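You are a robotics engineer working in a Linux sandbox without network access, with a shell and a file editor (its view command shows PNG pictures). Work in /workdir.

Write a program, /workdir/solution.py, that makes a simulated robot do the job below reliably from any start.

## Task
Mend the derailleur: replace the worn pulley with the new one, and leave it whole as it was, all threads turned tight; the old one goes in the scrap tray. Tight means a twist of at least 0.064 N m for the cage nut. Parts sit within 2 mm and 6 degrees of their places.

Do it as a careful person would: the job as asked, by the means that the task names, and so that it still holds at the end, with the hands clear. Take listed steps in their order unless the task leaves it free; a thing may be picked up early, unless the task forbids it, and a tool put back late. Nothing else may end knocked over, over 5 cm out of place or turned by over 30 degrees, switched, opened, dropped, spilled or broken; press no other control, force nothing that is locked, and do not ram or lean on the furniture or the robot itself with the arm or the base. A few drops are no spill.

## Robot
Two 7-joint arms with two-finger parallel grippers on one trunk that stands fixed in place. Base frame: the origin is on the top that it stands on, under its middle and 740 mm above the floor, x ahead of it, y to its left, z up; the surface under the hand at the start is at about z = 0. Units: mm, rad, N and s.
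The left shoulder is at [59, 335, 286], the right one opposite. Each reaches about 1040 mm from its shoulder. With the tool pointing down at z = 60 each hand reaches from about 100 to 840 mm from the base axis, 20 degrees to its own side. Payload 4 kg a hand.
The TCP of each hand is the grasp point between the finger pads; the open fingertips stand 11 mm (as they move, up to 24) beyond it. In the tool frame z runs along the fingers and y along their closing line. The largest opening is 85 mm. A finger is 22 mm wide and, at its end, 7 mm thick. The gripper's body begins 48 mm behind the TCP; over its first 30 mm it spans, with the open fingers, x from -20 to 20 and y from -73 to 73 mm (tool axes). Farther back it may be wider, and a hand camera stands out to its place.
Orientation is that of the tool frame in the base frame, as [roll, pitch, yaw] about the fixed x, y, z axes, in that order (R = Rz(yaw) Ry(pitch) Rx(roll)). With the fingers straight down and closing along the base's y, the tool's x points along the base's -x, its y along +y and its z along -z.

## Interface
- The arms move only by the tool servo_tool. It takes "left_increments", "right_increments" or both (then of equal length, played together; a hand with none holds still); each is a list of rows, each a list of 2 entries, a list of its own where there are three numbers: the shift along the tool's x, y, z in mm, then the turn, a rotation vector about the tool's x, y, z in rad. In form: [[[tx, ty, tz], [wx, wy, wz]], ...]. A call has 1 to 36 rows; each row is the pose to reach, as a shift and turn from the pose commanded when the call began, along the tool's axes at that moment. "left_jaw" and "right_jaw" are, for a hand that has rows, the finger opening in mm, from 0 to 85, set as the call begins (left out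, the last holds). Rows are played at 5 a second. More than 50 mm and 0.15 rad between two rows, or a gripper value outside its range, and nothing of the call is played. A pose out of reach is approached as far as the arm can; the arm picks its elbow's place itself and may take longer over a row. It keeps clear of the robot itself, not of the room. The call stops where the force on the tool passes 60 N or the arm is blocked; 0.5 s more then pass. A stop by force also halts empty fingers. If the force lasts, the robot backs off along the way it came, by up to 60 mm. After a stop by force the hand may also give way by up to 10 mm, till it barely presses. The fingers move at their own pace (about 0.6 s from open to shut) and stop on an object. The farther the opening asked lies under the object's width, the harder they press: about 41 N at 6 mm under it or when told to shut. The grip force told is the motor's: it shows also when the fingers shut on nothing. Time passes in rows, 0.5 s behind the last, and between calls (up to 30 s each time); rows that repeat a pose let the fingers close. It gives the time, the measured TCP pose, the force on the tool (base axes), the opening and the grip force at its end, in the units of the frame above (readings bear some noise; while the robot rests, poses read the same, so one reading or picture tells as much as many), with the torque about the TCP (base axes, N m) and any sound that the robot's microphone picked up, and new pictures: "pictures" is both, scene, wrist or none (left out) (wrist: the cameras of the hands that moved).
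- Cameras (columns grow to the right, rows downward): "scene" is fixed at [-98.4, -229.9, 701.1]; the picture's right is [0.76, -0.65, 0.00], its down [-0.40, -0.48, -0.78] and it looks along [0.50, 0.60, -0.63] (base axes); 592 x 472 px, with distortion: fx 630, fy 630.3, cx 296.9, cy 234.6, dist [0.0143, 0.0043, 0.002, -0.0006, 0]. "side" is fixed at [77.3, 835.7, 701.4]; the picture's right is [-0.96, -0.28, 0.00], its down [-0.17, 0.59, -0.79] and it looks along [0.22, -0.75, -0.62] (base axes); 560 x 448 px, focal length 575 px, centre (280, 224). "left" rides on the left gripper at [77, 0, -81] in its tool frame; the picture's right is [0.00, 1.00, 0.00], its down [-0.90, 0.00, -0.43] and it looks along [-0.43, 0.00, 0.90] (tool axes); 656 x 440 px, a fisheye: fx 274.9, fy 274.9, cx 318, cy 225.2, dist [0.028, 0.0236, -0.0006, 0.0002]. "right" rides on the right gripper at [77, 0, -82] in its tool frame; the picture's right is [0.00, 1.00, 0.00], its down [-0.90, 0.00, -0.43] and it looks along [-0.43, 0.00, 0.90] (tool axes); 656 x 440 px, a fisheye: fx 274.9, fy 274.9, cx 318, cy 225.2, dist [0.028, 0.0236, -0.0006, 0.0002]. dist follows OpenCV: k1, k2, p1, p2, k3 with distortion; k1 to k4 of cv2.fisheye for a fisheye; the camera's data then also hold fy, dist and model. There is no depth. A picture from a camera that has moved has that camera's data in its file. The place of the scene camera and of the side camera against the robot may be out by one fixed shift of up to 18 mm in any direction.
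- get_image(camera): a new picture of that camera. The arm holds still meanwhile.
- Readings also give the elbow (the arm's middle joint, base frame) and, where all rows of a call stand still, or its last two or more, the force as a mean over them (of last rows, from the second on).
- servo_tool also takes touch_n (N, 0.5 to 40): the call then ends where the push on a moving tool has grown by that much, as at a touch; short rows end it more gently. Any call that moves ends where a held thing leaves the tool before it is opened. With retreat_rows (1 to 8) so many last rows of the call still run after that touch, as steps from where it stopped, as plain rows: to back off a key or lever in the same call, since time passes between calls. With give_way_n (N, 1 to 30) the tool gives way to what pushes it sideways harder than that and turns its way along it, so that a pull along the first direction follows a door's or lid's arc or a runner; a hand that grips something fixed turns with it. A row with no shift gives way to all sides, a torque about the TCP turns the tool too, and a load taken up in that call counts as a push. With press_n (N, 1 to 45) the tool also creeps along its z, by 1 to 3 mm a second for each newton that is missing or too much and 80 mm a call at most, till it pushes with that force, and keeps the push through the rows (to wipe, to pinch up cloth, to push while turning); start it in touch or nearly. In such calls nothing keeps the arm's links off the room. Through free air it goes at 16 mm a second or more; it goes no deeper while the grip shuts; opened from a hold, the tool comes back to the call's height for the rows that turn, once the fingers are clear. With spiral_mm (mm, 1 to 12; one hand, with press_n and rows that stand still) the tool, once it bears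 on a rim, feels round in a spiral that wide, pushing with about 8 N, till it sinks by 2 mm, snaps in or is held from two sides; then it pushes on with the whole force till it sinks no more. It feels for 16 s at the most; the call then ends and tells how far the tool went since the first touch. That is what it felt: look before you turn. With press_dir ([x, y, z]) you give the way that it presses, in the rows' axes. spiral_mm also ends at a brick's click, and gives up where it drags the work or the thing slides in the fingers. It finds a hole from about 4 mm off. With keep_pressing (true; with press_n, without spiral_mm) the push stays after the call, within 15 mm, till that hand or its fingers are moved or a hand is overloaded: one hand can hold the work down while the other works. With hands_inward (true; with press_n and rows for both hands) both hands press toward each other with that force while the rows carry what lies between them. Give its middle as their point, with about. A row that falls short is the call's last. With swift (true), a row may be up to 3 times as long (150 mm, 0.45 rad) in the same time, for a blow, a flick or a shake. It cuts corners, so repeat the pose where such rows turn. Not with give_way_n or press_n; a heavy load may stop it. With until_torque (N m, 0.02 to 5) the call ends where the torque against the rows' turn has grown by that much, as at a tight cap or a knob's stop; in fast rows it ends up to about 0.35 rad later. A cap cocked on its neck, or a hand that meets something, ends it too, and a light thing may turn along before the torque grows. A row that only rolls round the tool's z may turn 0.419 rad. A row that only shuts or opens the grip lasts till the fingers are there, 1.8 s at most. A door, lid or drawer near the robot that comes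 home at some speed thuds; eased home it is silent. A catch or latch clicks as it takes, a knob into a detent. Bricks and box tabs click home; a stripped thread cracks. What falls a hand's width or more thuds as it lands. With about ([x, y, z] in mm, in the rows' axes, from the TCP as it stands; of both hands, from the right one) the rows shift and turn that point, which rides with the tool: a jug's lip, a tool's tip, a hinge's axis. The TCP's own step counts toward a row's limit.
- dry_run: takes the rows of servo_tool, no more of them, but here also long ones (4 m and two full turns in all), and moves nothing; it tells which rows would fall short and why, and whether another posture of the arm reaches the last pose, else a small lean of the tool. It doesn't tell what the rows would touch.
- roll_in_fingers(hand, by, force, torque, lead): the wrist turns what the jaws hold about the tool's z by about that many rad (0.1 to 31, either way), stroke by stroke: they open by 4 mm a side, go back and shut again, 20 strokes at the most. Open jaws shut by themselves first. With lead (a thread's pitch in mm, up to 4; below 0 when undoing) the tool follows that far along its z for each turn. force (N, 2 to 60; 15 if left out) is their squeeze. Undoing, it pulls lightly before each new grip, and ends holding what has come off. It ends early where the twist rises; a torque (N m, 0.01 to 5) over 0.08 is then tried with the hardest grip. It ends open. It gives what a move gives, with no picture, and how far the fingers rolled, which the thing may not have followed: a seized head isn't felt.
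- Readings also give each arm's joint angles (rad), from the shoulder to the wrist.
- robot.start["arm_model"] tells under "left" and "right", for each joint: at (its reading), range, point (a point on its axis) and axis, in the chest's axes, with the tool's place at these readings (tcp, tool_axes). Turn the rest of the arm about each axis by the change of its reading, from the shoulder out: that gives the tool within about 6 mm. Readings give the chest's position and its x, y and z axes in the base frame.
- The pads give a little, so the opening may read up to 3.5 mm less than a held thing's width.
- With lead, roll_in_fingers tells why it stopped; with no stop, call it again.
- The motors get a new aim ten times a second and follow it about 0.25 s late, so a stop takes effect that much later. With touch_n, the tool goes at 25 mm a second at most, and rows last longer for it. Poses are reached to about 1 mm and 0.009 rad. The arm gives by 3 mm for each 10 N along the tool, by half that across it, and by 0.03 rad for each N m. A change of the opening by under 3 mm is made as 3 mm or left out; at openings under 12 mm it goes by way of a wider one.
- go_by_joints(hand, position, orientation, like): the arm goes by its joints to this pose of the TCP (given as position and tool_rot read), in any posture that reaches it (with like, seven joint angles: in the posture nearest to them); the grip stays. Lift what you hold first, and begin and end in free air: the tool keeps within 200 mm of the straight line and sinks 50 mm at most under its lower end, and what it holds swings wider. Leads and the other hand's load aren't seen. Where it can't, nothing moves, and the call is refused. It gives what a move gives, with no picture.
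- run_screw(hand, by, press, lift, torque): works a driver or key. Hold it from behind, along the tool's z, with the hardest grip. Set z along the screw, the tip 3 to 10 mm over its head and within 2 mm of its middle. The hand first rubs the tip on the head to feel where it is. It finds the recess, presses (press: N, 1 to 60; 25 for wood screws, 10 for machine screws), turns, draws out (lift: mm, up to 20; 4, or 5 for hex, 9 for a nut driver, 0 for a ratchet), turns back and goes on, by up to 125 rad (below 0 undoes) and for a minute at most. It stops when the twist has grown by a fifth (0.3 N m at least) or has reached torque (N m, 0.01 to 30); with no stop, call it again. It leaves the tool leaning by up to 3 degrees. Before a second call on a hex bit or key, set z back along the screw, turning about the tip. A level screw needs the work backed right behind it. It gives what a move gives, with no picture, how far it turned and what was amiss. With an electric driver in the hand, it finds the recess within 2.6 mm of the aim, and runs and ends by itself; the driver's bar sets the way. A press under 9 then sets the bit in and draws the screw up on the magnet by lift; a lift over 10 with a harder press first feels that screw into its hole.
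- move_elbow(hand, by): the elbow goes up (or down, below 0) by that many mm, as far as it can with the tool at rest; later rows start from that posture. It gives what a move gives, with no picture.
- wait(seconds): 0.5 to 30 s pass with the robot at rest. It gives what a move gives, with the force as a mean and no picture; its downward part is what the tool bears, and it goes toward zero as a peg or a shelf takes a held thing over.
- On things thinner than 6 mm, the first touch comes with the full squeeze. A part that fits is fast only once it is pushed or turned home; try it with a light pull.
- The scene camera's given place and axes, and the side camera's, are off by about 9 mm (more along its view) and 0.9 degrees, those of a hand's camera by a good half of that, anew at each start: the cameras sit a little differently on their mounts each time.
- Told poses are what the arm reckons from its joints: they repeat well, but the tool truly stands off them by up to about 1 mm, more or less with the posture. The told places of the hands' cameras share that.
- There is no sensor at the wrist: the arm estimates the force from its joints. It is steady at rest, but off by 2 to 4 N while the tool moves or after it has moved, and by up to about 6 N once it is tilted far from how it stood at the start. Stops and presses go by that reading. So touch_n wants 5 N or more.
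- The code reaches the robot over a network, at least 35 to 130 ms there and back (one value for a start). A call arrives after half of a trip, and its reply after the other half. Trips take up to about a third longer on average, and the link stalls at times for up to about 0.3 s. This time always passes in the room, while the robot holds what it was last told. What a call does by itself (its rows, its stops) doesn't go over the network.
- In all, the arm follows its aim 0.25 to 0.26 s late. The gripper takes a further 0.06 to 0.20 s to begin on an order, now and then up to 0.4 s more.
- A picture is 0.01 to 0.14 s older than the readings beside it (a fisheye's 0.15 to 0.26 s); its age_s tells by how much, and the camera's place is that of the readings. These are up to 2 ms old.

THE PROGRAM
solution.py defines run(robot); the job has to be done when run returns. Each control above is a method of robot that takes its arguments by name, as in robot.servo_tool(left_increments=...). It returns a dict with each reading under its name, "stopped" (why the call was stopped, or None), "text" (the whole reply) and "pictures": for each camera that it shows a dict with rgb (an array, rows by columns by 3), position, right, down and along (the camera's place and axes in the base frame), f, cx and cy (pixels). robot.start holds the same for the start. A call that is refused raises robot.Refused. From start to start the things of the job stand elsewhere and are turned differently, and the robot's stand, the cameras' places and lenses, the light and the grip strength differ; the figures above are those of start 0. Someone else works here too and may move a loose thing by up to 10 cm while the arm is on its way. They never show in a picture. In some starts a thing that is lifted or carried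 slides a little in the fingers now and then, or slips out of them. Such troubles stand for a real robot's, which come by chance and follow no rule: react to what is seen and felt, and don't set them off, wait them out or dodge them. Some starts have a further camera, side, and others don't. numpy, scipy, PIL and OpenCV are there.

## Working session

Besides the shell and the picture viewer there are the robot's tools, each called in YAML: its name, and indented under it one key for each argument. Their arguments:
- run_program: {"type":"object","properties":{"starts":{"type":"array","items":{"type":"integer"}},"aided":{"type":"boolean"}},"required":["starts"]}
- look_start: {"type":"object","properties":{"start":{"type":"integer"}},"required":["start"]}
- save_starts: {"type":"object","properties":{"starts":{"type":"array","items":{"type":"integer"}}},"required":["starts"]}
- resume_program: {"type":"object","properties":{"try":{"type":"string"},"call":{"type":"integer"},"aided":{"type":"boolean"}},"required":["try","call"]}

Start 0 reads:
time_s: 0.0
left_position: [404.6, 523.1, 311.2]
left_tool_rot: [-3.14, -0.002, -3.138]
left_force: [0.0, 0.0, 0.0]
left_torque: [-0.01, 0.02, -0.01]
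left_gripper_width: 85.2
left_grasp_force: 0.0
left_joint angles: [-0.159, 0.222, 0.45, 1.611, -0.099, 1.333, -2.522]
left_elbow: [152.9, 351.1, 696.1]
right_position: [376.2, 11.4, 350.7]
right_tool_rot: [-3.141, 0.0, -3.142]
right_force: [0.1, -0.2, -0.1]
right_torque: [0.02, 0.01, 0.0]
right_gripper_width: 85.2
right_grasp_force: 0.1
right_joint angles: [0.833, 0.367, 0.019, 1.262, -0.007, 1.513, 2.327]
right_elbow: [166.1, -222.0, 678.9]
chest position: [0.1, 0.0, 285.7]
chest axes: [[1.0, 0.0004, 0.0], [-0.0004, 1.0, 0.0], [0.0, 0.0, 1.0]]
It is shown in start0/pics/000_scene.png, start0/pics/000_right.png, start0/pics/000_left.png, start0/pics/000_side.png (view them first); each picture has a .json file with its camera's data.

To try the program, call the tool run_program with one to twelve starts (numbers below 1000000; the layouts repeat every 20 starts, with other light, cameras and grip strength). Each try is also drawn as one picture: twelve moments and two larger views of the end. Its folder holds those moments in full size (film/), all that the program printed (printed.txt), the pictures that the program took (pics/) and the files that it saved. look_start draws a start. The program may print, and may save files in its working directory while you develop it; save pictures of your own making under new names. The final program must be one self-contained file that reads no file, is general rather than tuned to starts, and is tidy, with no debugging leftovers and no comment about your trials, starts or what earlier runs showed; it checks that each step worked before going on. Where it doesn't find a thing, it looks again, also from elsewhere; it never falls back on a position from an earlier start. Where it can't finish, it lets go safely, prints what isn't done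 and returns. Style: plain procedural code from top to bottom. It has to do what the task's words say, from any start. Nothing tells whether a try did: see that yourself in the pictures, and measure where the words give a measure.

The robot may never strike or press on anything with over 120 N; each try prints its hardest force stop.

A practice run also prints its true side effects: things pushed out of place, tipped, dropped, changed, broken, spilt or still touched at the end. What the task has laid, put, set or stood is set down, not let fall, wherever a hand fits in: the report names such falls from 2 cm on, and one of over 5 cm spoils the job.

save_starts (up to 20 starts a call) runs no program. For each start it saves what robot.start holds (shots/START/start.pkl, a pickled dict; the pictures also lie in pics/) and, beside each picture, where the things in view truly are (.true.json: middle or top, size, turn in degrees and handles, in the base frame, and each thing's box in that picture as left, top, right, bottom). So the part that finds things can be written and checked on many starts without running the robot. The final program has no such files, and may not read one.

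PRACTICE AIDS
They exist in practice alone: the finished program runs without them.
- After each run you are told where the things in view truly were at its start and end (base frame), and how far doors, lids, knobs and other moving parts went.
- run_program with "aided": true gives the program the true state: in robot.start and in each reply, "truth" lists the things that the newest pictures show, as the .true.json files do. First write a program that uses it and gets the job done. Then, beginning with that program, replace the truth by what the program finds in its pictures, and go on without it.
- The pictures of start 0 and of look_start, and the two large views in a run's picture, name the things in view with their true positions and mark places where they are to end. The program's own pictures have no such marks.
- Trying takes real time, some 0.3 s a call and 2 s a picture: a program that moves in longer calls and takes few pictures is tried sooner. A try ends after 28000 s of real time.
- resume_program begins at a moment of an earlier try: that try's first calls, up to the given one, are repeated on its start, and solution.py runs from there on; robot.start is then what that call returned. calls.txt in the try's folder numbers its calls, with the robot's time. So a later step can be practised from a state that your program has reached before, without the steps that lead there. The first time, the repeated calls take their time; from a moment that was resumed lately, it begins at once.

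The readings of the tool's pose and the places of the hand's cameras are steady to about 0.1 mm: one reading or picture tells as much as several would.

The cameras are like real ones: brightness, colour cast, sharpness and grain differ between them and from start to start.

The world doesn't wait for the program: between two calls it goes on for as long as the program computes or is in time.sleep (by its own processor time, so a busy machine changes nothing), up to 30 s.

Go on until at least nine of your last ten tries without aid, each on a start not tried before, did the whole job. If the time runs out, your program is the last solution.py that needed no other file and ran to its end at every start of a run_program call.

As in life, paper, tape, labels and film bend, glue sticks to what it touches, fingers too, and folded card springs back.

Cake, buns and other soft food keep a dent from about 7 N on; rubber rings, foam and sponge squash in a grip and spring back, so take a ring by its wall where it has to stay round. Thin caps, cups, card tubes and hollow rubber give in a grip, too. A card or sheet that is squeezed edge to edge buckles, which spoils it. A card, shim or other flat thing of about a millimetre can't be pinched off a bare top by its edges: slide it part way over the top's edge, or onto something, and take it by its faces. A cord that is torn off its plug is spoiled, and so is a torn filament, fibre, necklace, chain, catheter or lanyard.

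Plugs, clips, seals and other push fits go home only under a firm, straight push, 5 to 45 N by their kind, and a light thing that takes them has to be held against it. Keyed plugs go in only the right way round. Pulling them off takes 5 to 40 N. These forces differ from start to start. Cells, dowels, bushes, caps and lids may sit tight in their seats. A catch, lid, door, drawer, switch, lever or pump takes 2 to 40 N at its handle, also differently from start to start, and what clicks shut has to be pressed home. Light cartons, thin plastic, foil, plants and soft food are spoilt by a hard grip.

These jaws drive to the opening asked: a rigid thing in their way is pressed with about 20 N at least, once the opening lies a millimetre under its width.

```bash
cd /workdir; ls -laR . | head -60; cat start0/pics/*.json; nproc; free -g; python3 -c "import cv2, scipy, numpy; print(cv2.__version__, scipy.__version__, numpy.__version__)"
```

```text
.:
total 16
drwxr-xr-x  4 agent agent 4096 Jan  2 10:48 .
drwxr-xr-x 22 root  root  4096 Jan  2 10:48 ..
drwxr-xr-x  2 agent agent 4096 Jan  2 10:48 pics
drwxr-xr-x  3 agent agent 4096 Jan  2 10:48 start0

./pics:
total 8
drwxr-xr-x 2 agent agent 4096 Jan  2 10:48 .
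drwxr-xr-x 4 agent agent 4096 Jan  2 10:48 ..

./start0:
total 12
drwxr-xr-x 3 agent agent 4096 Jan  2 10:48 .
drwxr-xr-x 4 agent agent 4096 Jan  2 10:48 ..
drwxr-xr-x 2 agent agent 4096 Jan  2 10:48 pics

./start0/pics:
total 1776
drwxr-xr-x 2 agent agent   4096 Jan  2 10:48 .
drwxr-xr-x 3 agent agent   4096 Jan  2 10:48 ..
-rw-r--r-- 1 agent agent    268 Jan  1  1970 000_left.json
-rw-r--r-- 1 agent agent 381934 Jan  1  1970 000_left.png
-rw-r--r-- 1 agent agent    267 Jan  1  1970 000_right.json
-rw-r--r-- 1 agent agent 471245 Jan  1  1970 000_right.png
-rw-r--r-- 1 agent agent    273 Jan  1  1970 000_scene.json
-rw-r--r-- 1 agent agent 459718 Jan  1  1970 000_scene.png
-rw-r--r-- 1 agent agent    194 Jan  1  1970 000_side.json
-rw-r--r-- 1 agent agent 469202 Jan  1  1970 000_side.png
{"position": [327.8, 522.8, 394.7], "right": [-0.003, 1.0, -0.0022], "down": [0.9035, 0.0038, 0.4287], "along": [0.4287, -0.0007, -0.9035], "f": 274.9, "cx": 318.0, "cy": 225.2, "fy": 274.9, "dist": [0.028, 0.0236, -0.0006, 0.0002], "model": "fisheye", "age_s": 0.216}{"position": [299.5, 11.5, 432.7], "right": [-0.0008, 1.0, -0.0007], "down": [0.9026, 0.001, 0.4305], "along": [0.4305, -0.0003, -0.9026], "f": 274.9, "cx": 318.0, "cy": 225.2, "fy": 274.9, "dist": [0.028, 0.0236, -0.0006, 0.0002], "model": "fisheye", "age_s": 0.172}{"position": [-98.4, -229.9, 701.1], "right": [0.7635, -0.6458, 0.0], "down": [-0.4041, -0.4777, -0.7801], "along": [0.5038, 0.5956, -0.6257], "f": 630.0, "cx": 296.9, "cy": 234.6, "fy": 630.3, "dist": [0.0143, 0.0043, 0.002, -0.0006, 0], "model": "radial", "age_s": 0.114}{"position": [77.3, 835.7, 701.4], "right": [-0.9593, -0.2826, 0.0], "down": [-0.1748, 0.5935, -0.7856], "along": [0.222, -0.7536, -0.6187], "f": 574.6, "cx": 280.0, "cy": 224.0, "age_s": 0.097}2
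               total        used        free      shared  buff/cache   available
Mem:               3           0           3           0           0           3
Swap:              0           0           0
4.12.0 1.16.1 2.3.5
```

View /workdir/start0/pics/000_scene.png

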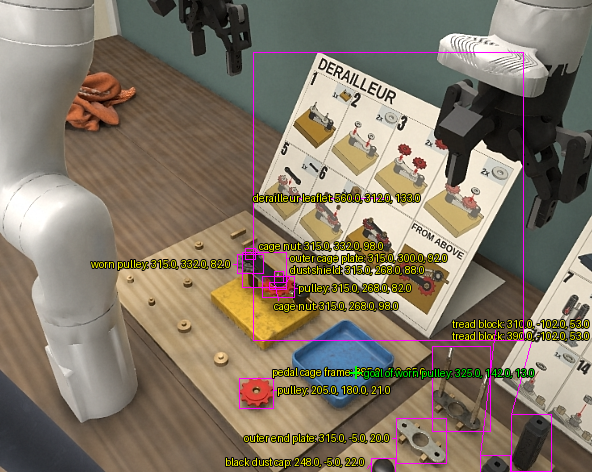

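View /workdir/start0/pics/000_right.png

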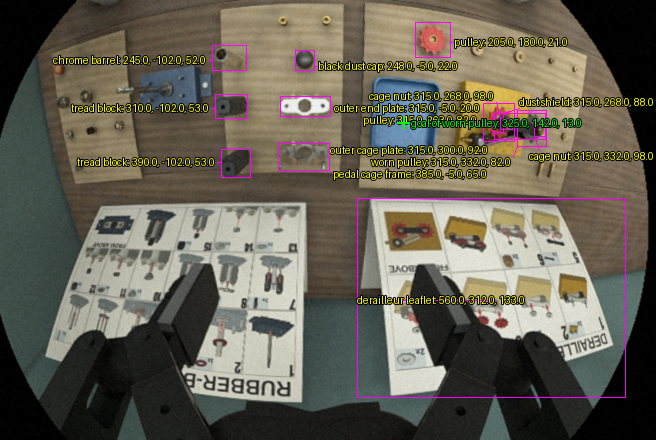

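View /workdir/start0/pics/000_left.png

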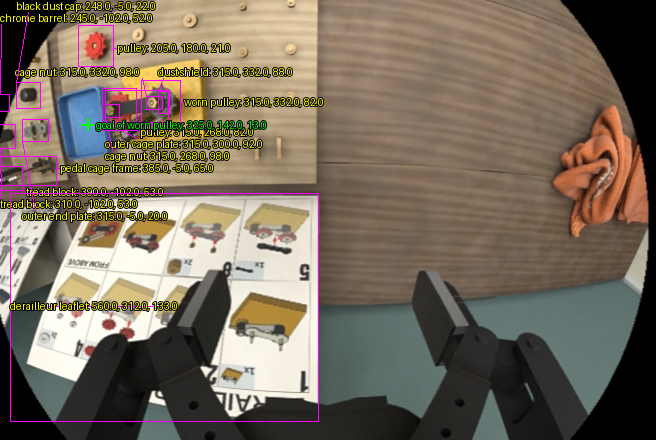

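View /workdir/start0/pics/000_side.png

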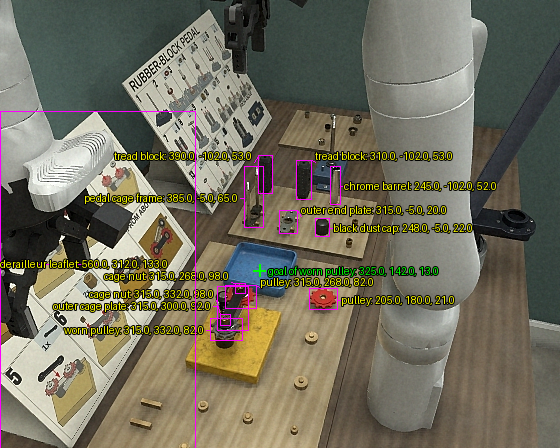

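save_starts:
  starts: [0,1,2,3,4,5,6,7,8,9,10,11,12,13,14,15,16,17,18,19]

```text
shots/0: start.pkl, pics/000_scene.true.json, pics/000_right.true.json, pics/000_left.true.json, pics/000_side.true.json
shots/1: start.pkl, pics/000_scene.true.json, pics/000_right.true.json, pics/000_left.true.json, pics/000_side.true.json
shots/2: start.pkl, pics/000_scene.true.json, pics/000_right.true.json, pics/000_left.true.json, pics/000_side.true.json
shots/3: start.pkl, pics/000_scene.true.json, pics/000_right.true.json, pics/000_left.true.json, pics/000_side.true.json
shots/4: start.pkl, pics/000_scene.true.json, pics/000_right.true.json, pics/000_left.true.json, pics/000_side.true.json
shots/5: start.pkl, pics/000_scene.true.json, pics/000_right.true.json, pics/000_left.true.json, pics/000_side.true.json
shots/6: start.pkl, pics/000_scene.true.json, pics/000_right.true.json, pics/000_left.true.json, pics/000_side.true.json
shots/7: start.pkl, pics/000_scene.true.json, pics/000_right.true.json, pics/000_left.true.json, pics/000_side.true.json
shots/8: start.pkl, pics/000_scene.true.json, pics/000_right.true.json, pics/000_left.true.json, pics/000_side.true.json
shots/9: start.pkl, pics/000_scene.true.json, pics/000_right.true.json, pics/000_left.true.json, pics/000_side.true.json
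shots/10: start.pkl, pics/000_scene.true.json, pics/000_right.true.json, pics/000_left.true.json, pics/000_side.true.json
shots/11: start.pkl, pics/000_scene.true.json, pics/000_right.true.json, pics/000_left.true.json, pics/000_side.true.json
shots/12: start.pkl, pics/000_scene.true.json, pics/000_right.true.json, pics/000_left.true.json, pics/000_side.true.json
shots/13: start.pkl, pics/000_scene.true.json, pics/000_right.true.json, pics/000_left.true.json, pics/000_side.true.json
shots/14: start.pkl, pics/000_scene.true.json, pics/000_right.true.json, pics/000_left.true.json, pics/000_side.true.json
shots/15: start.pkl, pics/000_scene.true.json, pics/000_right.true.json, pics/000_left.true.json, pics/000_side.true.json
shots/16: start.pkl, pics/000_scene.true.json, pics/000_right.true.json, pics/000_left.true.json, pics/000_side.true.json
shots/17: start.pkl, pics/000_scene.true.json, pics/000_right.true.json, pics/000_left.true.json, pics/000_side.true.json
shots/18: start.pkl, pics/000_scene.true.json, pics/000_right.true.json, pics/000_left.true.json, pics/000_side.true.json
shots/19: start.pkl, pics/000_scene.true.json, pics/000_right.true.json, pics/000_left.true.json, pics/000_side.true.json
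```

```bash
cd /workdir; ls shots/0 shots/0/pics; cat shots/0/pics/000_left.true.json; echo; python3 -c "
import pickle
d=pickle.load(open('shots/0/start.pkl','rb'))
for k,v in d.items():
    if k=='pictures':
        for c,p in v.items(): print(c,{a:(b.shape if a=='rgb' else b) for a,b in p.items()})
    else: print(k,repr(v))
"
```

```text
shots/0:
pics
start.pkl

shots/0/pics:
000_left.json
000_left.png
000_left.true.json
000_right.json
000_right.png
000_right.true.json
000_scene.json
000_scene.png
000_scene.true.json
000_side.json
000_side.png
000_side.true.json
{"time_s": 0.0, "things": [{"name": "dust shield", "centre": [315.0, 332.0, 88.0], "size": [24.0, 23.0, 3.0], "yaw": -90.0, "tilt": 0, "foot_top_z": [86.0, 89.0], "box": [158, 91, 169, 113]}, {"name": "pulley", "centre": [205.0, 180.0, 21.0], "size": [44.0, 44.0, 8.0], "yaw": -90.0, "tilt": 0, "foot_top_z": [17.0, 25.0], "box": [78, 25, 113, 66]}, {"name": "dust shield", "centre": [315.0, 268.0, 88.0], "size": [24.0, 23.0, 3.0], "yaw": -90.0, "tilt": 0, "foot_top_z": [86.0, 89.0]}, {"name": "pulley", "centre": [315.0, 268.0, 82.0], "size": [44.0, 44.0, 8.0], "yaw": -90.0, "tilt": 0, "foot_top_z": [78.0, 86.0], "box": [102, 88, 136, 130]}, {"name": "outer cage plate", "centre": [315.0, 300.0, 92.0], "size": [88.0, 24.0, 4.0], "yaw": -90.0, "tilt": 0, "foot_top_z": [90.0, 94.0], "box": [105, 90, 168, 122]}, {"name": "cage nut", "centre": [315.0, 332.0, 98.0], "size": [14.0, 12.0, 9.0], "yaw": -90.0, "tilt": 0, "foot_top_z": [94.0, 103.0], "box": [146, 96, 162, 109]}, {"name": "cage nut", "centre": [315.0, 268.0, 98.0], "size": [14.0, 12.0, 9.0], "yaw": -90.0, "tilt": 0, "foot_top_z": [94.0, 103.0], "box": [105, 104, 119, 117]}, {"name": "worn pulley", "centre": [315.0, 332.0, 82.0], "size": [44.0, 44.0, 8.0],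 "yaw": -90.0, "tilt": 0, "foot_top_z": [78.0, 86.0], "box": [141, 80, 180, 124]}, {"name": "scrap tray", "top": [325.0, 142.0, 13.0], "size": [90.0, 100.0], "yaw": -90.0}, {"name": "pedal cage frame", "centre": [385.0, -5.0, 65.0], "size": [72.0, 28.0, 100.0], "yaw": -90.0, "tilt": 0, "foot_top_z": [15.0, 115.0], "box": [-7, 156, 56, 185]}, {"name": "tread block", "centre": [390.0, -102.0, 53.0], "size": [22.0, 25.0, 82.0], "yaw": -90.0, "tilt": 0, "foot_top_z": [12.0, 94.0], "box": [-16, 166, 22, 190]}, {"name": "tread block", "centre": [310.0, -102.0, 53.0], "size": [22.0, 25.0, 82.0], "yaw": -90.0, "tilt": 0, "foot_top_z": [12.0, 94.0], "box": [-12, 124, 15, 148]}, {"name": "outer end plate", "centre": [315.0, -5.0, 20.0], "size": [72.0, 28.0, 3.0], "yaw": -90.0, "tilt": 0, "foot_top_z": [18.0, 21.0], "box": [22, 119, 48, 141]}, {"name": "derailleur leaflet", "centre": [560.0, 312.0, 133.0], "size": [420.0, 193.0, 265.0], "yaw": -90.0, "tilt": 0, "foot_top_z": [0.0, 265.0], "box": [10, 193, 318, 421]}, {"name": "chrome barrel", "centre": [245.0, -102.0, 52.0], "size": [16.0, 16.0, 80.0], "yaw": -90.0, "tilt": 0, "foot_top_z": [12.0, 92.0], "box": [-6, 94, 9, 111]}, {"name": "black dust cap", "centre": [248.0, -5.0, 22.0], "size": [26.0, 26.0, 25.0], "yaw": -90.0, "tilt": 0, "foot_top_z": [9.0, 34.0], "box": [16, 82, 40, 108]}]}
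stopped None
text 'time_s: 0.0\nleft_position: [404.6, 523.1, 311.2]\nleft_tool_rot: [-3.14, -0.002, -3.138]\nleft_force: [0.0, 0.0, 0.0]\nleft_torque: [-0.01, 0.02, -0.01]\nleft_gripper_width: 85.2\nleft_grasp_force: 0.0\nleft_joint angles: [-0.159, 0.222, 0.45, 1.611, -0.099, 1.333, -2.522]\nleft_elbow: [152.9, 351.1, 696.1]\nright_position: [376.2, 11.4, 350.7]\nright_tool_rot: [-3.141, 0.0, -3.142]\nright_force: [0.1, -0.2, -0.1]\nright_torque: [0.02, 0.01, 0.0]\nright_gripper_width: 85.2\nright_grasp_force: 0.1\nright_joint angles: [0.833, 0.367, 0.019, 1.262, -0.007, 1.513, 2.327]\nright_elbow: [166.1, -222.0, 678.9]\nchest position: [0.1, 0.0, 285.7]\nchest axes: [[1.0, 0.0004, 0.0], [-0.0004, 1.0, 0.0], [0.0, 0.0, 1.0]]'
time_s 0.0
left_position [404.6, 523.1, 311.2]
left_tool_rot [-3.14, -0.002, -3.138]
left_force [0.0, 0.0, 0.0]
left_torque [-0.01, 0.02, -0.01]
left_gripper_width 85.2
left_grasp_force 0.0
left_joint angles [-0.159, 0.222, 0.45, 1.611, -0.099, 1.333, -2.522]
left_elbow [152.9, 351.1, 696.1]
right_position [376.2, 11.4, 350.7]
right_tool_rot [-3.141, 0.0, -3.142]
right_force [0.1, -0.2, -0.1]
right_torque [0.02, 0.01, 0.0]
right_gripper_width 85.2
right_grasp_force 0.1
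right_joint angles [0.833, 0.367, 0.019, 1.262, -0.007, 1.513, 2.327]
right_elbow [166.1, -222.0, 678.9]
chest position [0.1, 0.0, 285.7]
chest axes [[1.0, 0.0004, 0.0], [-0.0004, 1.0, 0.0], [0.0, 0.0, 1.0]]
scene {'position': array([ -98.4, -229.9,  701.1]), 'right': array([ 0.7635, -0.6458,  0.    ]), 'down': array([-0.4041, -0.4777, -0.7801]), 'along': array([ 0.5038,  0.5956, -0.6257]), 'f': 630.0, 'cx': 296.9, 'cy': 234.6, 'fy': 630.3, 'dist': array([ 0.0143,  0.0043,  0.002 , -0.0006,  0.    ]), 'model': 'radial', 'age_s': 0.114, 'rgb': (472, 592, 3)}
right {'position': array([299.5,  11.5, 432.7]), 'right': array([-8.e-04,  1.e+00, -7.e-04]), 'down': array([0.9026, 0.001 , 0.4305]), 'along': array([ 4.305e-01, -3.000e-04, -9.026e-01]), 'f': 274.9, 'cx': 318.0, 'cy': 225.2, 'fy': 274.9, 'dist': array([ 0.028 ,  0.0236, -0.0006,  0.0002]), 'model': 'fisheye', 'age_s': 0.172, 'rgb': (440, 656, 3)}
left {'position': array([327.8, 522.8, 394.7]), 'right': array([-0.003 ,  1.    , -0.0022]), 'down': array([0.9035, 0.0038, 0.4287]), 'along': array([ 4.287e-01, -7.000e-04, -9.035e-01]), 'f': 274.9, 'cx': 318.0, 'cy': 225.2, 'fy': 274.9, 'dist': array([ 0.028 ,  0.0236, -0.0006,  0.0002]), 'model': 'fisheye', 'age_s': 0.216, 'rgb': (440, 656, 3)}
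side {'position': array([ 77.3, 835.7, 701.4]), 'right': array([-0.9593, -0.2826,  0.    ]), 'down': array([-0.1748,  0.5935, -0.7856]), 'along': array([ 0.222 , -0.7536, -0.6187]), 'f': 574.6, 'cx': 280.0, 'cy': 224.0, 'age_s': 0.097, 'rgb': (448, 560, 3)}
arm_model {'left': {'at': [-0.15813, 0.22183, 0.4496, 1.61024, -0.09896, 1.33413, -2.5227], 'range': [[-3.05433, 3.05433], [-2.19911, 2.19911], [-3.05433, 3.05433], [0.03491, 2.53073], [-3.05433, 3.05433], [-2.04204, 2.04204], [-3.05433, 3.05433]], 'point': [[60.0, 330.0, -128.3], [59.2, 335.3, 0.0], [103.8, 348.9, 205.3], [153.1, 350.9, 409.9], [321.4, 463.6, 360.0], [405.2, 523.3, 335.0], [405.0, 523.0, 167.5]], 'axis': [[0.0, 0.0, -1.0], [-0.1574, 0.9875, 0.0], [0.2172, 0.0346, 0.9755], [-0.5604, 0.8227, 0.0956], [0.7901, 0.5656, -0.2364], [-0.5822, 0.8131, -0.0004], [-0.0014, -0.0014, -1.0]], 'slides': [False, False, False, False, False, False, False], 'tcp': [404.8, 522.8, 25.5], 'tool_axes': [[-1.0, -0.0026, 0.0014], [-0.0026, 1.0, -0.0014], [-0.0014, -0.0014, -1.0]]}, 'right': {'at': [0.83339, 0.36704, 0.0199, 1.26152, -0.00716, 1.51268, 2.3274], 'range': [[-3.05433, 3.05433], [-2.19911, 2.19911], [-3.05433, 3.05433], [0.03491, 2.53073], [-3.05433, 3.05433], [-2.04204, 2.04204], [-3.05433, 3.05433]], 'point': [[60.0, -330.0, -128.3], [64.0, -333.6, 0.0], [119.5, -282.0, 196.4], [165.6, -221.8, 392.7], [303.8, -66.1, 380.7], [376.2, 11.0, 374.6], [376.2, 11.2, 207.1]], 'axis': [[0.0, 0.0, 1.0], [-0.7402, 0.6724, 0.0], [-0.2413, -0.2656, -0.9334], [-0.7275, 0.686, -0.0071], [-0.6852, -0.7261, 0.0576], [-0.7273, 0.6864, 0.0], [-0.0004, -0.0004, 1.0]], 'slides': [False, False, False, False, False, False, False], 'tcp': [376.2, 11.2, 65.1], 'tool_axes': [[-1.0, -0.0001, -0.0004], [-0.0001, 1.0, 0.0004], [0.0004, 0.0004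, -1.0]]}}
```

```bash
cd /workdir; mkdir -p dev; cat > dev/summ.py <<'E'
import pickle, json, glob, sys
for s in range(20):
    d=pickle.load(open(f'shots/{s}/start.pkl','rb'))
    T={}
    for f in glob.glob(f'shots/{s}/pics/*.true.json'):
        for t in json.load(open(f))['things']:
            c=tuple(t.get('centre',t.get('top')))
            T[(t['name'],c)]=t
    print('==',s,list(d['pictures']),d['left_position'],d['right_position'], d['chest position'], d['pictures']['scene']['position'])
    for (n,c),t in sorted(T.items()):
        if any(k in n for k in ['pulley','cage plate','cage nut','tray','leaflet']): print('   ',n,c,t['size'],t['yaw'])
    print('    others:',sorted(set(n for n,c in T if not any(k in n for k in ['pulley','cage plate','cage nut','tray','leaflet']))))
E
python3 dev/summ.py
```

```text
== 0 ['scene', 'right', 'left', 'side'] [404.6, 523.1, 311.2] [376.2, 11.4, 350.7] [0.1, 0.0, 285.7] [ -98.4 -229.9  701.1]
    cage nut (315.0, 268.0, 98.0) [14.0, 12.0, 9.0] -90.0
    cage nut (315.0, 332.0, 98.0) [14.0, 12.0, 9.0] -90.0
    derailleur leaflet (560.0, 312.0, 133.0) [420.0, 193.0, 265.0] -90.0
    outer cage plate (315.0, 300.0, 92.0) [88.0, 24.0, 4.0] -90.0
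    pulley (205.0, 180.0, 21.0) [44.0, 44.0, 8.0] -90.0
    pulley (315.0, 268.0, 82.0) [44.0, 44.0, 8.0] -90.0
    scrap tray (325.0, 142.0, 13.0) [90.0, 100.0] -90.0
    worn pulley (315.0, 332.0, 82.0) [44.0, 44.0, 8.0] -90.0
    others: ['black dust cap', 'chrome barrel', 'dust shield', 'outer end plate', 'pedal cage frame', 'tread block']
== 1 ['scene', 'right', 'left', 'side'] [487.7, 239.5, 281.5] [430.6, -161.9, 314.8] [0.0, 0.0, 285.7] [176.3 795.4 338.5]
    cage nut (365.0, 18.0, 98.0) [14.0, 12.0, 9.0] -90.0
    cage nut (365.0, 82.0, 98.0) [14.0, 12.0, 9.0] -90.0
    derailleur leaflet (618.0, 85.0, 133.0) [420.0, 193.0, 265.0] -90.0
    outer cage plate (365.0, 50.0, 92.0) [88.0, 24.0, 4.0] -90.0
    pulley (255.0, -70.0, 21.0) [44.0, 44.0, 8.0] -90.0
    pulley (365.0, 18.0, 82.0) [44.0, 44.0, 8.0] -90.0
    scrap tray (375.0, -108.0, 13.0) [90.0, 100.0] -90.0
    scrap tray (375.0, -108.0, 22.0) [100.0, 110.0, 25.0] -90.0
    worn pulley (365.0, 82.0, 82.0) [44.0, 44.0, 8.0] -90.0
    others: ['dust shield', 'outer end plate', 'pedal cage frame', 'tread block']
== 2 ['scene', 'right', 'left', 'side'] [477.3, 616.7, 277.6] [375.6, 11.7, 313.6] [0.2, -0.1, 285.9] [-346.9 1331.   380.2]
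    cage nut (315.0, 268.0, 98.0) [14.0, 12.0, 9.0] -90.0
    cage nut (315.0, 332.0, 98.0) [14.0, 12.0, 9.0] -90.0
    outer cage plate (315.0, 300.0, 92.0) [88.0, 24.0, 4.0] -90.0
    pulley (205.0, 180.0, 21.0) [44.0, 44.0, 8.0] -90.0
    pulley (315.0, 268.0, 82.0) [44.0, 44.0, 8.0] -90.0
    scrap tray (325.0, 142.0, 13.0) [90.0, 100.0] -90.0
    worn pulley (315.0, 332.0, 82.0) [44.0, 44.0, 8.0] -90.0
    others: ['black dust cap', 'block board', 'chrome barrel', 'dust shield', 'outer end plate', 'pedal cage frame', 'tread block']
== 3 ['scene', 'right', 'left', 'side'] [446.1, 565.1, 297.8] [371.5, 64.0, 269.8] [0.1, -0.1, 285.7] [-250.2 -285.4  367.4]
    cage nut (315.0, 318.0, 98.0) [14.0, 12.0, 9.0] -90.0
    cage nut (315.0, 382.0, 98.0) [14.0, 12.0, 9.0] -90.0
    outer cage plate (315.0, 350.0, 92.0) [88.0, 24.0, 4.0] -90.0
    pulley (205.0, 230.0, 21.0) [44.0, 44.0, 8.0] -90.0
    pulley (315.0, 318.0, 82.0) [44.0, 44.0, 8.0] -90.0
    scrap tray (325.0, 192.0, 13.0) [90.0, 100.0] -90.0
    worn pulley (315.0, 382.0, 82.0) [44.0, 44.0, 8.0] -90.0
    others: ['black dust cap', 'block board', 'chrome barrel', 'dust shield', 'outer end plate', 'pedal cage frame', 'tread block']
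== 4 ['scene', 'right', 'left', 'side'] [491.6, 231.9, 302.4] [430.3, -162.3, 283.6] [-0.2, -0.1, 285.7] [ 65.9 747.  404.9]
    cage nut (365.0, 18.0, 98.0) [14.0, 12.0, 9.0] -90.0
    cage nut (365.0, 82.0, 98.0) [14.0, 12.0, 9.0] -90.0
    derailleur leaflet (613.0, 65.0, 133.0) [420.0, 193.0, 265.0] -91.0
    outer cage plate (365.0, 50.0, 92.0) [88.0, 24.0, 4.0] -90.0
    pulley (255.0, -70.0, 21.0) [44.0, 44.0, 8.0] -90.0
    pulley (365.0, 18.0, 82.0) [44.0, 44.0, 8.0] -90.0
    scrap tray (375.0, -108.0, 13.0) [90.0, 100.0] -90.0
    scrap tray (375.0, -108.0, 22.0) [100.0, 110.0, 25.0] -90.0
    worn pulley (365.0, 82.0, 82.0) [44.0, 44.0, 8.0] -90.0
    others: ['black dust cap', 'dust shield', 'outer end plate', 'pedal cage frame', 'tread block']
== 5 ['scene', 'right', 'left', 'side'] [406.8, 213.4, 357.7] [493.3, -229.3, 288.3] [0.0, 0.1, 285.8] [142.7 655.  591.6]
    cage nut (365.0, 18.0, 98.0) [14.0, 12.0, 9.0] -90.0
    cage nut (365.0, 82.0, 98.0) [14.0, 12.0, 9.0] -90.0
    outer cage plate (365.0, 50.0, 92.0) [88.0, 24.0, 4.0] -90.0
    pulley (255.0, -70.0, 21.0) [44.0, 44.0, 8.0] -90.0
    pulley (365.0, 18.0, 82.0) [44.0, 44.0, 8.0] -90.0
    scrap tray (365.0, -100.0, 13.0) [90.0, 100.0] -103.0
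    scrap tray (365.0, -100.0, 22.0) [100.0, 110.0, 25.0] -103.0
    worn pulley (365.0, 82.0, 82.0) [44.0, 44.0, 8.0] -90.0
    others: ['black dust cap', 'block board', 'dust shield', 'outer end plate', 'pedal cage frame', 'tread block']
== 6 ['scene', 'right', 'left', 'side'] [433.9, 531.1, 308.2] [376.3, 3.2, 265.8] [-0.1, 0.1, 285.7] [-210.1 -304.1  403.2]
    cage nut (365.0, 268.0, 98.0) [14.0, 12.0, 9.0] -90.0
    cage nut (365.0, 332.0, 98.0) [14.0, 12.0, 9.0] -90.0
    outer cage plate (365.0, 300.0, 92.0) [88.0, 24.0, 4.0] -90.0
    pulley (255.0, 180.0, 21.0) [44.0, 44.0, 8.0] -90.0
    pulley (365.0, 268.0, 82.0) [44.0, 44.0, 8.0] -90.0
    scrap tray (359.0, 150.0, 13.0) [90.0, 100.0] -80.0
    worn pulley (365.0, 332.0, 82.0) [44.0, 44.0, 8.0] -90.0
    others: ['black dust cap', 'block board', 'chrome barrel', 'dust shield', 'outer end plate', 'pedal cage frame', 'tread block']
== 7 ['scene', 'right', 'left', 'side'] [469.5, 272.3, 355.0] [501.7, -208.7, 270.8] [-0.0, 0.1, 285.9] [ -78.3 -385.4  760.4]
    cage nut (365.0, 18.0, 98.0) [14.0, 12.0, 9.0] -90.0
    cage nut (365.0, 82.0, 98.0) [14.0, 12.0, 9.0] -90.0
    outer cage plate (365.0, 50.0, 92.0) [88.0, 24.0, 4.0] -90.0
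    pulley (255.0, -70.0, 21.0) [44.0, 44.0, 8.0] -90.0
    pulley (365.0, 18.0, 82.0) [44.0, 44.0, 8.0] -90.0
    scrap tray (375.0, -108.0, 13.0) [90.0, 100.0] -90.0
    scrap tray (375.0, -108.0, 22.0) [100.0, 110.0, 25.0] -90.0
    worn pulley (365.0, 82.0, 82.0) [44.0, 44.0, 8.0] -90.0
    others: ['black dust cap', 'block board', 'dust shield', 'outer end plate', 'pedal cage frame', 'tread block']
== 8 ['scene', 'right', 'left', 'side'] [430.2, 569.8, 346.9] [451.2, 89.2, 281.7] [-0.1, 0.1, 285.9] [-202.5 -288.1  419.1]
    cage nut (315.0, 268.0, 98.0) [14.0, 12.0, 9.0] -90.0
    cage nut (315.0, 332.0, 98.0) [14.0, 12.0, 9.0] -90.0
    derailleur leaflet (565.0, 298.0, 133.0) [420.0, 193.0, 265.0] -88.0
    outer cage plate (315.0, 300.0, 92.0) [88.0, 24.0, 4.0] -90.0
    pulley (205.0, 180.0, 21.0) [44.0, 44.0, 8.0] -90.0
    pulley (315.0, 268.0, 82.0) [44.0, 44.0, 8.0] -90.0
    scrap tray (325.0, 142.0, 13.0) [90.0, 100.0] -90.0
    scrap tray (325.0, 142.0, 22.0) [100.0, 110.0, 25.0] -90.0
    worn pulley (315.0, 332.0, 82.0) [44.0, 44.0, 8.0] -90.0
    others: ['black dust cap', 'dust shield', 'outer end plate', 'pedal cage frame', 'tread block']
== 9 ['scene', 'right', 'left', 'side'] [470.8, 526.0, 308.3] [373.2, 47.1, 342.5] [0.2, 0.0, 285.9] [ 163.3 1023.8  399.1]
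    cage nut (365.0, 268.0, 98.0) [14.0, 12.0, 9.0] -90.0
    cage nut (365.0, 332.0, 98.0) [14.0, 12.0, 9.0] -90.0
    derailleur leaflet (612.0, 334.0, 133.0) [420.0, 193.0, 265.0] -89.0
    outer cage plate (365.0, 300.0, 92.0) [88.0, 24.0, 4.0] -90.0
    pulley (255.0, 180.0, 21.0) [44.0, 44.0, 8.0] -90.0
    pulley (365.0, 268.0, 82.0) [44.0, 44.0, 8.0] -90.0
    scrap tray (375.0, 142.0, 13.0) [90.0, 100.0] -90.0
    worn pulley (365.0, 332.0, 82.0) [44.0, 44.0, 8.0] -90.0
    others: ['black dust cap', 'chrome barrel', 'dust shield', 'outer end plate', 'pedal cage frame', 'tread block']
== 10 ['scene', 'right', 'left', 'side'] [396.9, 484.6, 296.3] [371.4, 60.9, 278.6] [-0.3, -0.0, 285.8] [145.7 950.2 628.8]
    cage nut (365.0, 368.0, 98.0) [14.0, 12.0, 9.0] -90.0
    cage nut (365.0, 432.0, 98.0) [14.0, 12.0, 9.0] -90.0
    outer cage plate (365.0, 400.0, 92.0) [88.0, 24.0, 4.0] -90.0
    pulley (255.0, 280.0, 21.0) [44.0, 44.0, 8.0] -90.0
    pulley (365.0, 368.0, 82.0) [44.0, 44.0, 8.0] -90.0
    scrap tray (375.0, 242.0, 13.0) [90.0, 100.0] -90.0
    worn pulley (365.0, 432.0, 82.0) [44.0, 44.0, 8.0] -90.0
    others: ['black dust cap', 'block board', 'chrome barrel', 'dust shield', 'outer end plate', 'pedal cage frame', 'tread block']
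== 11 ['scene', 'right', 'left', 'side'] [396.4, 540.6, 361.4] [376.7, 3.2, 362.9] [0.2, -0.0, 286.0] [-228.7  955.2  340. ]
    cage nut (315.0, 368.0, 98.0) [14.0, 12.0, 9.0] -90.0
    cage nut (315.0, 432.0, 98.0) [14.0, 12.0, 9.0] -90.0
    derailleur leaflet (563.0, 399.0, 133.0) [420.0, 193.0, 265.0] -90.0
    outer cage plate (315.0, 400.0, 92.0) [88.0, 24.0, 4.0] -90.0
    pulley (205.0, 280.0, 21.0) [44.0, 44.0, 8.0] -90.0
    pulley (315.0, 368.0, 82.0) [44.0, 44.0, 8.0] -90.0
    scrap tray (325.0, 242.0, 13.0) [90.0, 100.0] -90.0
    worn pulley (315.0, 432.0, 82.0) [44.0, 44.0, 8.0] -90.0
    others: ['chrome barrel', 'dust shield', 'pedal cage frame', 'tread block']
== 12 ['scene', 'right', 'left', 'side'] [365.2, 505.7, 354.4] [369.4, 70.1, 367.8] [0.1, -0.1, 285.8] [-215.5  855.   347.2]
    cage nut (365.0, 268.0, 98.0) [14.0, 12.0, 9.0] -90.0
    cage nut (365.0, 332.0, 98.0) [14.0, 12.0, 9.0] -90.0
    outer cage plate (365.0, 300.0, 92.0) [88.0, 24.0, 4.0] -90.0
    pulley (255.0, 180.0, 21.0) [44.0, 44.0, 8.0] -90.0
    pulley (365.0, 268.0, 82.0) [44.0, 44.0, 8.0] -90.0
    scrap tray (375.0, 142.0, 13.0) [90.0, 100.0] -90.0
    scrap tray (375.0, 142.0, 22.0) [100.0, 110.0, 25.0] -90.0
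    worn pulley (365.0, 332.0, 82.0) [44.0, 44.0, 8.0] -90.0
    others: ['black dust cap', 'dust shield', 'outer end plate', 'pedal cage frame', 'tread block']
== 13 ['scene', 'right', 'left', 'side'] [410.6, 630.5, 275.5] [368.6, 74.0, 343.2] [0.0, 0.1, 286.0] [  13.6 1089.   333.2]
    cage nut (365.0, 218.0, 98.0) [14.0, 12.0, 9.0] -90.0
    cage nut (365.0, 282.0, 98.0) [14.0, 12.0, 9.0] -90.0
    outer cage plate (365.0, 250.0, 92.0) [88.0, 24.0, 4.0] -90.0
    pulley (255.0, 130.0, 21.0) [44.0, 44.0, 8.0] -90.0
    pulley (365.0, 218.0, 82.0) [44.0, 44.0, 8.0] -90.0
    scrap tray (375.0, 92.0, 13.0) [90.0, 100.0] -90.0
    scrap tray (375.0, 92.0, 22.0) [100.0, 110.0, 25.0] -90.0
    worn pulley (365.0, 282.0, 82.0) [44.0, 44.0, 8.0] -90.0
    others: ['black dust cap', 'brass block nut', 'derailleur stand', 'dust shield', 'outer end plate', 'pedal cage frame', 'tread block']
== 14 ['scene', 'right', 'left', 'side'] [413.1, 200.3, 301.2] [492.3, -230.5, 268.9] [0.2, -0.1, 285.7] [ 45.5 758.9 320.6]
    cage nut (365.0, 18.0, 98.0) [14.0, 12.0, 9.0] -90.0
    cage nut (365.0, 82.0, 98.0) [14.0, 12.0, 9.0] -90.0
    outer cage plate (365.0, 50.0, 92.0) [88.0, 24.0, 4.0] -90.0
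    pulley (255.0, -70.0, 21.0) [44.0, 44.0, 8.0] -90.0
    pulley (365.0, 18.0, 82.0) [44.0, 44.0, 8.0] -90.0
    scrap tray (375.0, -108.0, 13.0) [90.0, 100.0] -90.0
    scrap tray (375.0, -108.0, 22.0) [100.0, 110.0, 25.0] -90.0
    worn pulley (365.0, 82.0, 82.0) [44.0, 44.0, 8.0] -90.0
    others: ['dust shield', 'outer end plate', 'pedal cage frame', 'tread block']
== 15 ['scene', 'right', 'left', 'side'] [426.4, 172.1, 361.0] [429.0, -164.8, 345.1] [0.1, -0.2, 285.7] [126.2 716.6 415.2]
    cage nut (365.0, 18.0, 98.0) [14.0, 12.0, 9.0] -90.0
    cage nut (365.0, 82.0, 98.0) [14.0, 12.0, 9.0] -90.0
    derailleur leaflet (612.0, 16.0, 133.0) [420.0, 193.0, 265.0] -91.0
    outer cage plate (365.0, 50.0, 92.0) [88.0, 24.0, 4.0] -90.0
    pulley (255.0, -70.0, 21.0) [44.0, 44.0, 8.0] -90.0
    pulley (365.0, 18.0, 82.0) [44.0, 44.0, 8.0] -90.0
    scrap tray (375.0, -108.0, 13.0) [90.0, 100.0] -90.0
    scrap tray (375.0, -108.0, 22.0) [100.0, 110.0, 25.0] -90.0
    worn pulley (365.0, 82.0, 82.0) [44.0, 44.0, 8.0] -90.0
    others: ['black dust cap', 'derailleur stand', 'dust shield', 'outer end plate', 'pedal cage frame', 'tread block']
== 16 ['scene', 'right', 'left', 'side'] [410.9, 205.9, 351.0] [439.5, -135.6, 307.1] [-0.1, -0.1, 285.8] [141.1 672.8 585.1]
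    cage nut (365.0, 18.0, 98.0) [14.0, 12.0, 9.0] -90.0
    cage nut (365.0, 82.0, 98.0) [14.0, 12.0, 9.0] -90.0
    derailleur leaflet (619.0, 50.0, 133.0) [420.0, 193.0, 265.0] -90.0
    outer cage plate (365.0, 50.0, 92.0) [88.0, 24.0, 4.0] -90.0
    pulley (255.0, -70.0, 21.0) [44.0, 44.0, 8.0] -90.0
    pulley (365.0, 18.0, 82.0) [44.0, 44.0, 8.0] -90.0
    scrap tray (375.0, -108.0, 13.0) [90.0, 100.0] -90.0
    scrap tray (375.0, -108.0, 22.0) [100.0, 110.0, 25.0] -90.0
    worn pulley (365.0, 82.0, 82.0) [44.0, 44.0, 8.0] -90.0
    others: ['black dust cap', 'dust shield', 'outer end plate', 'pedal cage frame', 'tread block']
== 17 ['scene', 'right', 'left', 'side'] [423.7, 177.4, 329.0] [495.9, -224.5, 308.6] [0.1, 0.0, 285.8] [184.3 743.4 391. ]
    cage nut (365.0, 18.0, 98.0) [14.0, 12.0, 9.0] -90.0
    cage nut (365.0, 82.0, 98.0) [14.0, 12.0, 9.0] -90.0
    derailleur leaflet (619.0, 50.0, 133.0) [420.0, 193.0, 265.0] -90.0
    outer cage plate (365.0, 50.0, 92.0) [88.0, 24.0, 4.0] -90.0
    pulley (255.0, -70.0, 21.0) [44.0, 44.0, 8.0] -90.0
    pulley (365.0, 18.0, 82.0) [44.0, 44.0, 8.0] -90.0
    scrap tray (375.0, -108.0, 13.0) [90.0, 100.0] -90.0
    scrap tray (375.0, -108.0, 22.0) [100.0, 110.0, 25.0] -90.0
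    worn pulley (365.0, 82.0, 82.0) [44.0, 44.0, 8.0] -90.0
    others: ['derailleur stand', 'dust shield', 'outer end plate', 'pedal cage frame', 'tread block']
== 18 ['scene', 'right', 'left', 'side'] [494.7, 225.6, 283.6] [415.7, -197.1, 367.2] [0.1, 0.1, 285.8] [189.3 742.5 437.4]
    cage nut (365.0, 18.0, 98.0) [14.0, 12.0, 9.0] -90.0
    cage nut (365.0, 82.0, 98.0) [14.0, 12.0, 9.0] -90.0
    derailleur leaflet (619.0, 50.0, 133.0) [420.0, 193.0, 265.0] -90.0
    outer cage plate (365.0, 50.0, 92.0) [88.0, 24.0, 4.0] -90.0
    pulley (255.0, -70.0, 21.0) [44.0, 44.0, 8.0] -90.0
    pulley (365.0, 18.0, 82.0) [44.0, 44.0, 8.0] -90.0
    scrap tray (375.0, -108.0, 13.0) [90.0, 100.0] -90.0
    scrap tray (375.0, -108.0, 22.0) [100.0, 110.0, 25.0] -90.0
    worn pulley (365.0, 82.0, 82.0) [44.0, 44.0, 8.0] -90.0
    others: ['derailleur board', 'derailleur stand', 'dust shield', 'outer end plate', 'pedal cage frame', 'tread block']
== 19 ['scene', 'right', 'left', 'side'] [401.9, 223.4, 324.2] [443.5, -120.3, 336.8] [0.1, -0.0, 285.7] [ 42.3 753.7 311.6]
    cage nut (365.0, 18.0, 98.0) [14.0, 12.0, 9.0] -90.0
    cage nut (365.0, 82.0, 98.0) [14.0, 12.0, 9.0] -90.0
    derailleur leaflet (619.0, 50.0, 133.0) [420.0, 193.0, 265.0] -90.0
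    outer cage plate (365.0, 50.0, 92.0) [88.0, 24.0, 4.0] -90.0
    pulley (255.0, -70.0, 21.0) [44.0, 44.0, 8.0] -90.0
    pulley (365.0, 18.0, 82.0) [44.0, 44.0, 8.0] -90.0
    scrap tray (375.0, -108.0, 13.0) [90.0, 100.0] -90.0
    scrap tray (375.0, -108.0, 22.0) [100.0, 110.0, 25.0] -90.0
    worn pulley (365.0, 82.0, 82.0) [44.0, 44.0, 8.0] -90.0
    others: ['derailleur stand', 'dust shield', 'outer end plate', 'pedal cage frame']
```

```bash
cd /workdir; cat > dev/mont.py <<'E'
import pickle, cv2, numpy as np
for cam in ['scene','left','right']:
  for g in range(2):
    ims=[]
    for s in range(g*10,g*10+10):
        d=pickle.load(open(f'shots/{s}/start.pkl','rb'))
        im=cv2.resize(d['pictures'][cam]['rgb'][:,:,::-1],(500,380) if cam=='scene' else (500,335),interpolation=cv2.INTER_AREA).copy()
        cv2.putText(im,str(s),(5,25),0,0.9,(0,255,255),2)
        ims.append(im)
    ims+= [ims[0]*0]*2
    cv2.imwrite(f'dev/m_{cam}{g}.png',np.vstack([np.hstack(ims[i:i+4]) for i in (0,4,8)]))
E
python3 dev/mont.py
```

```text
(no output)
```

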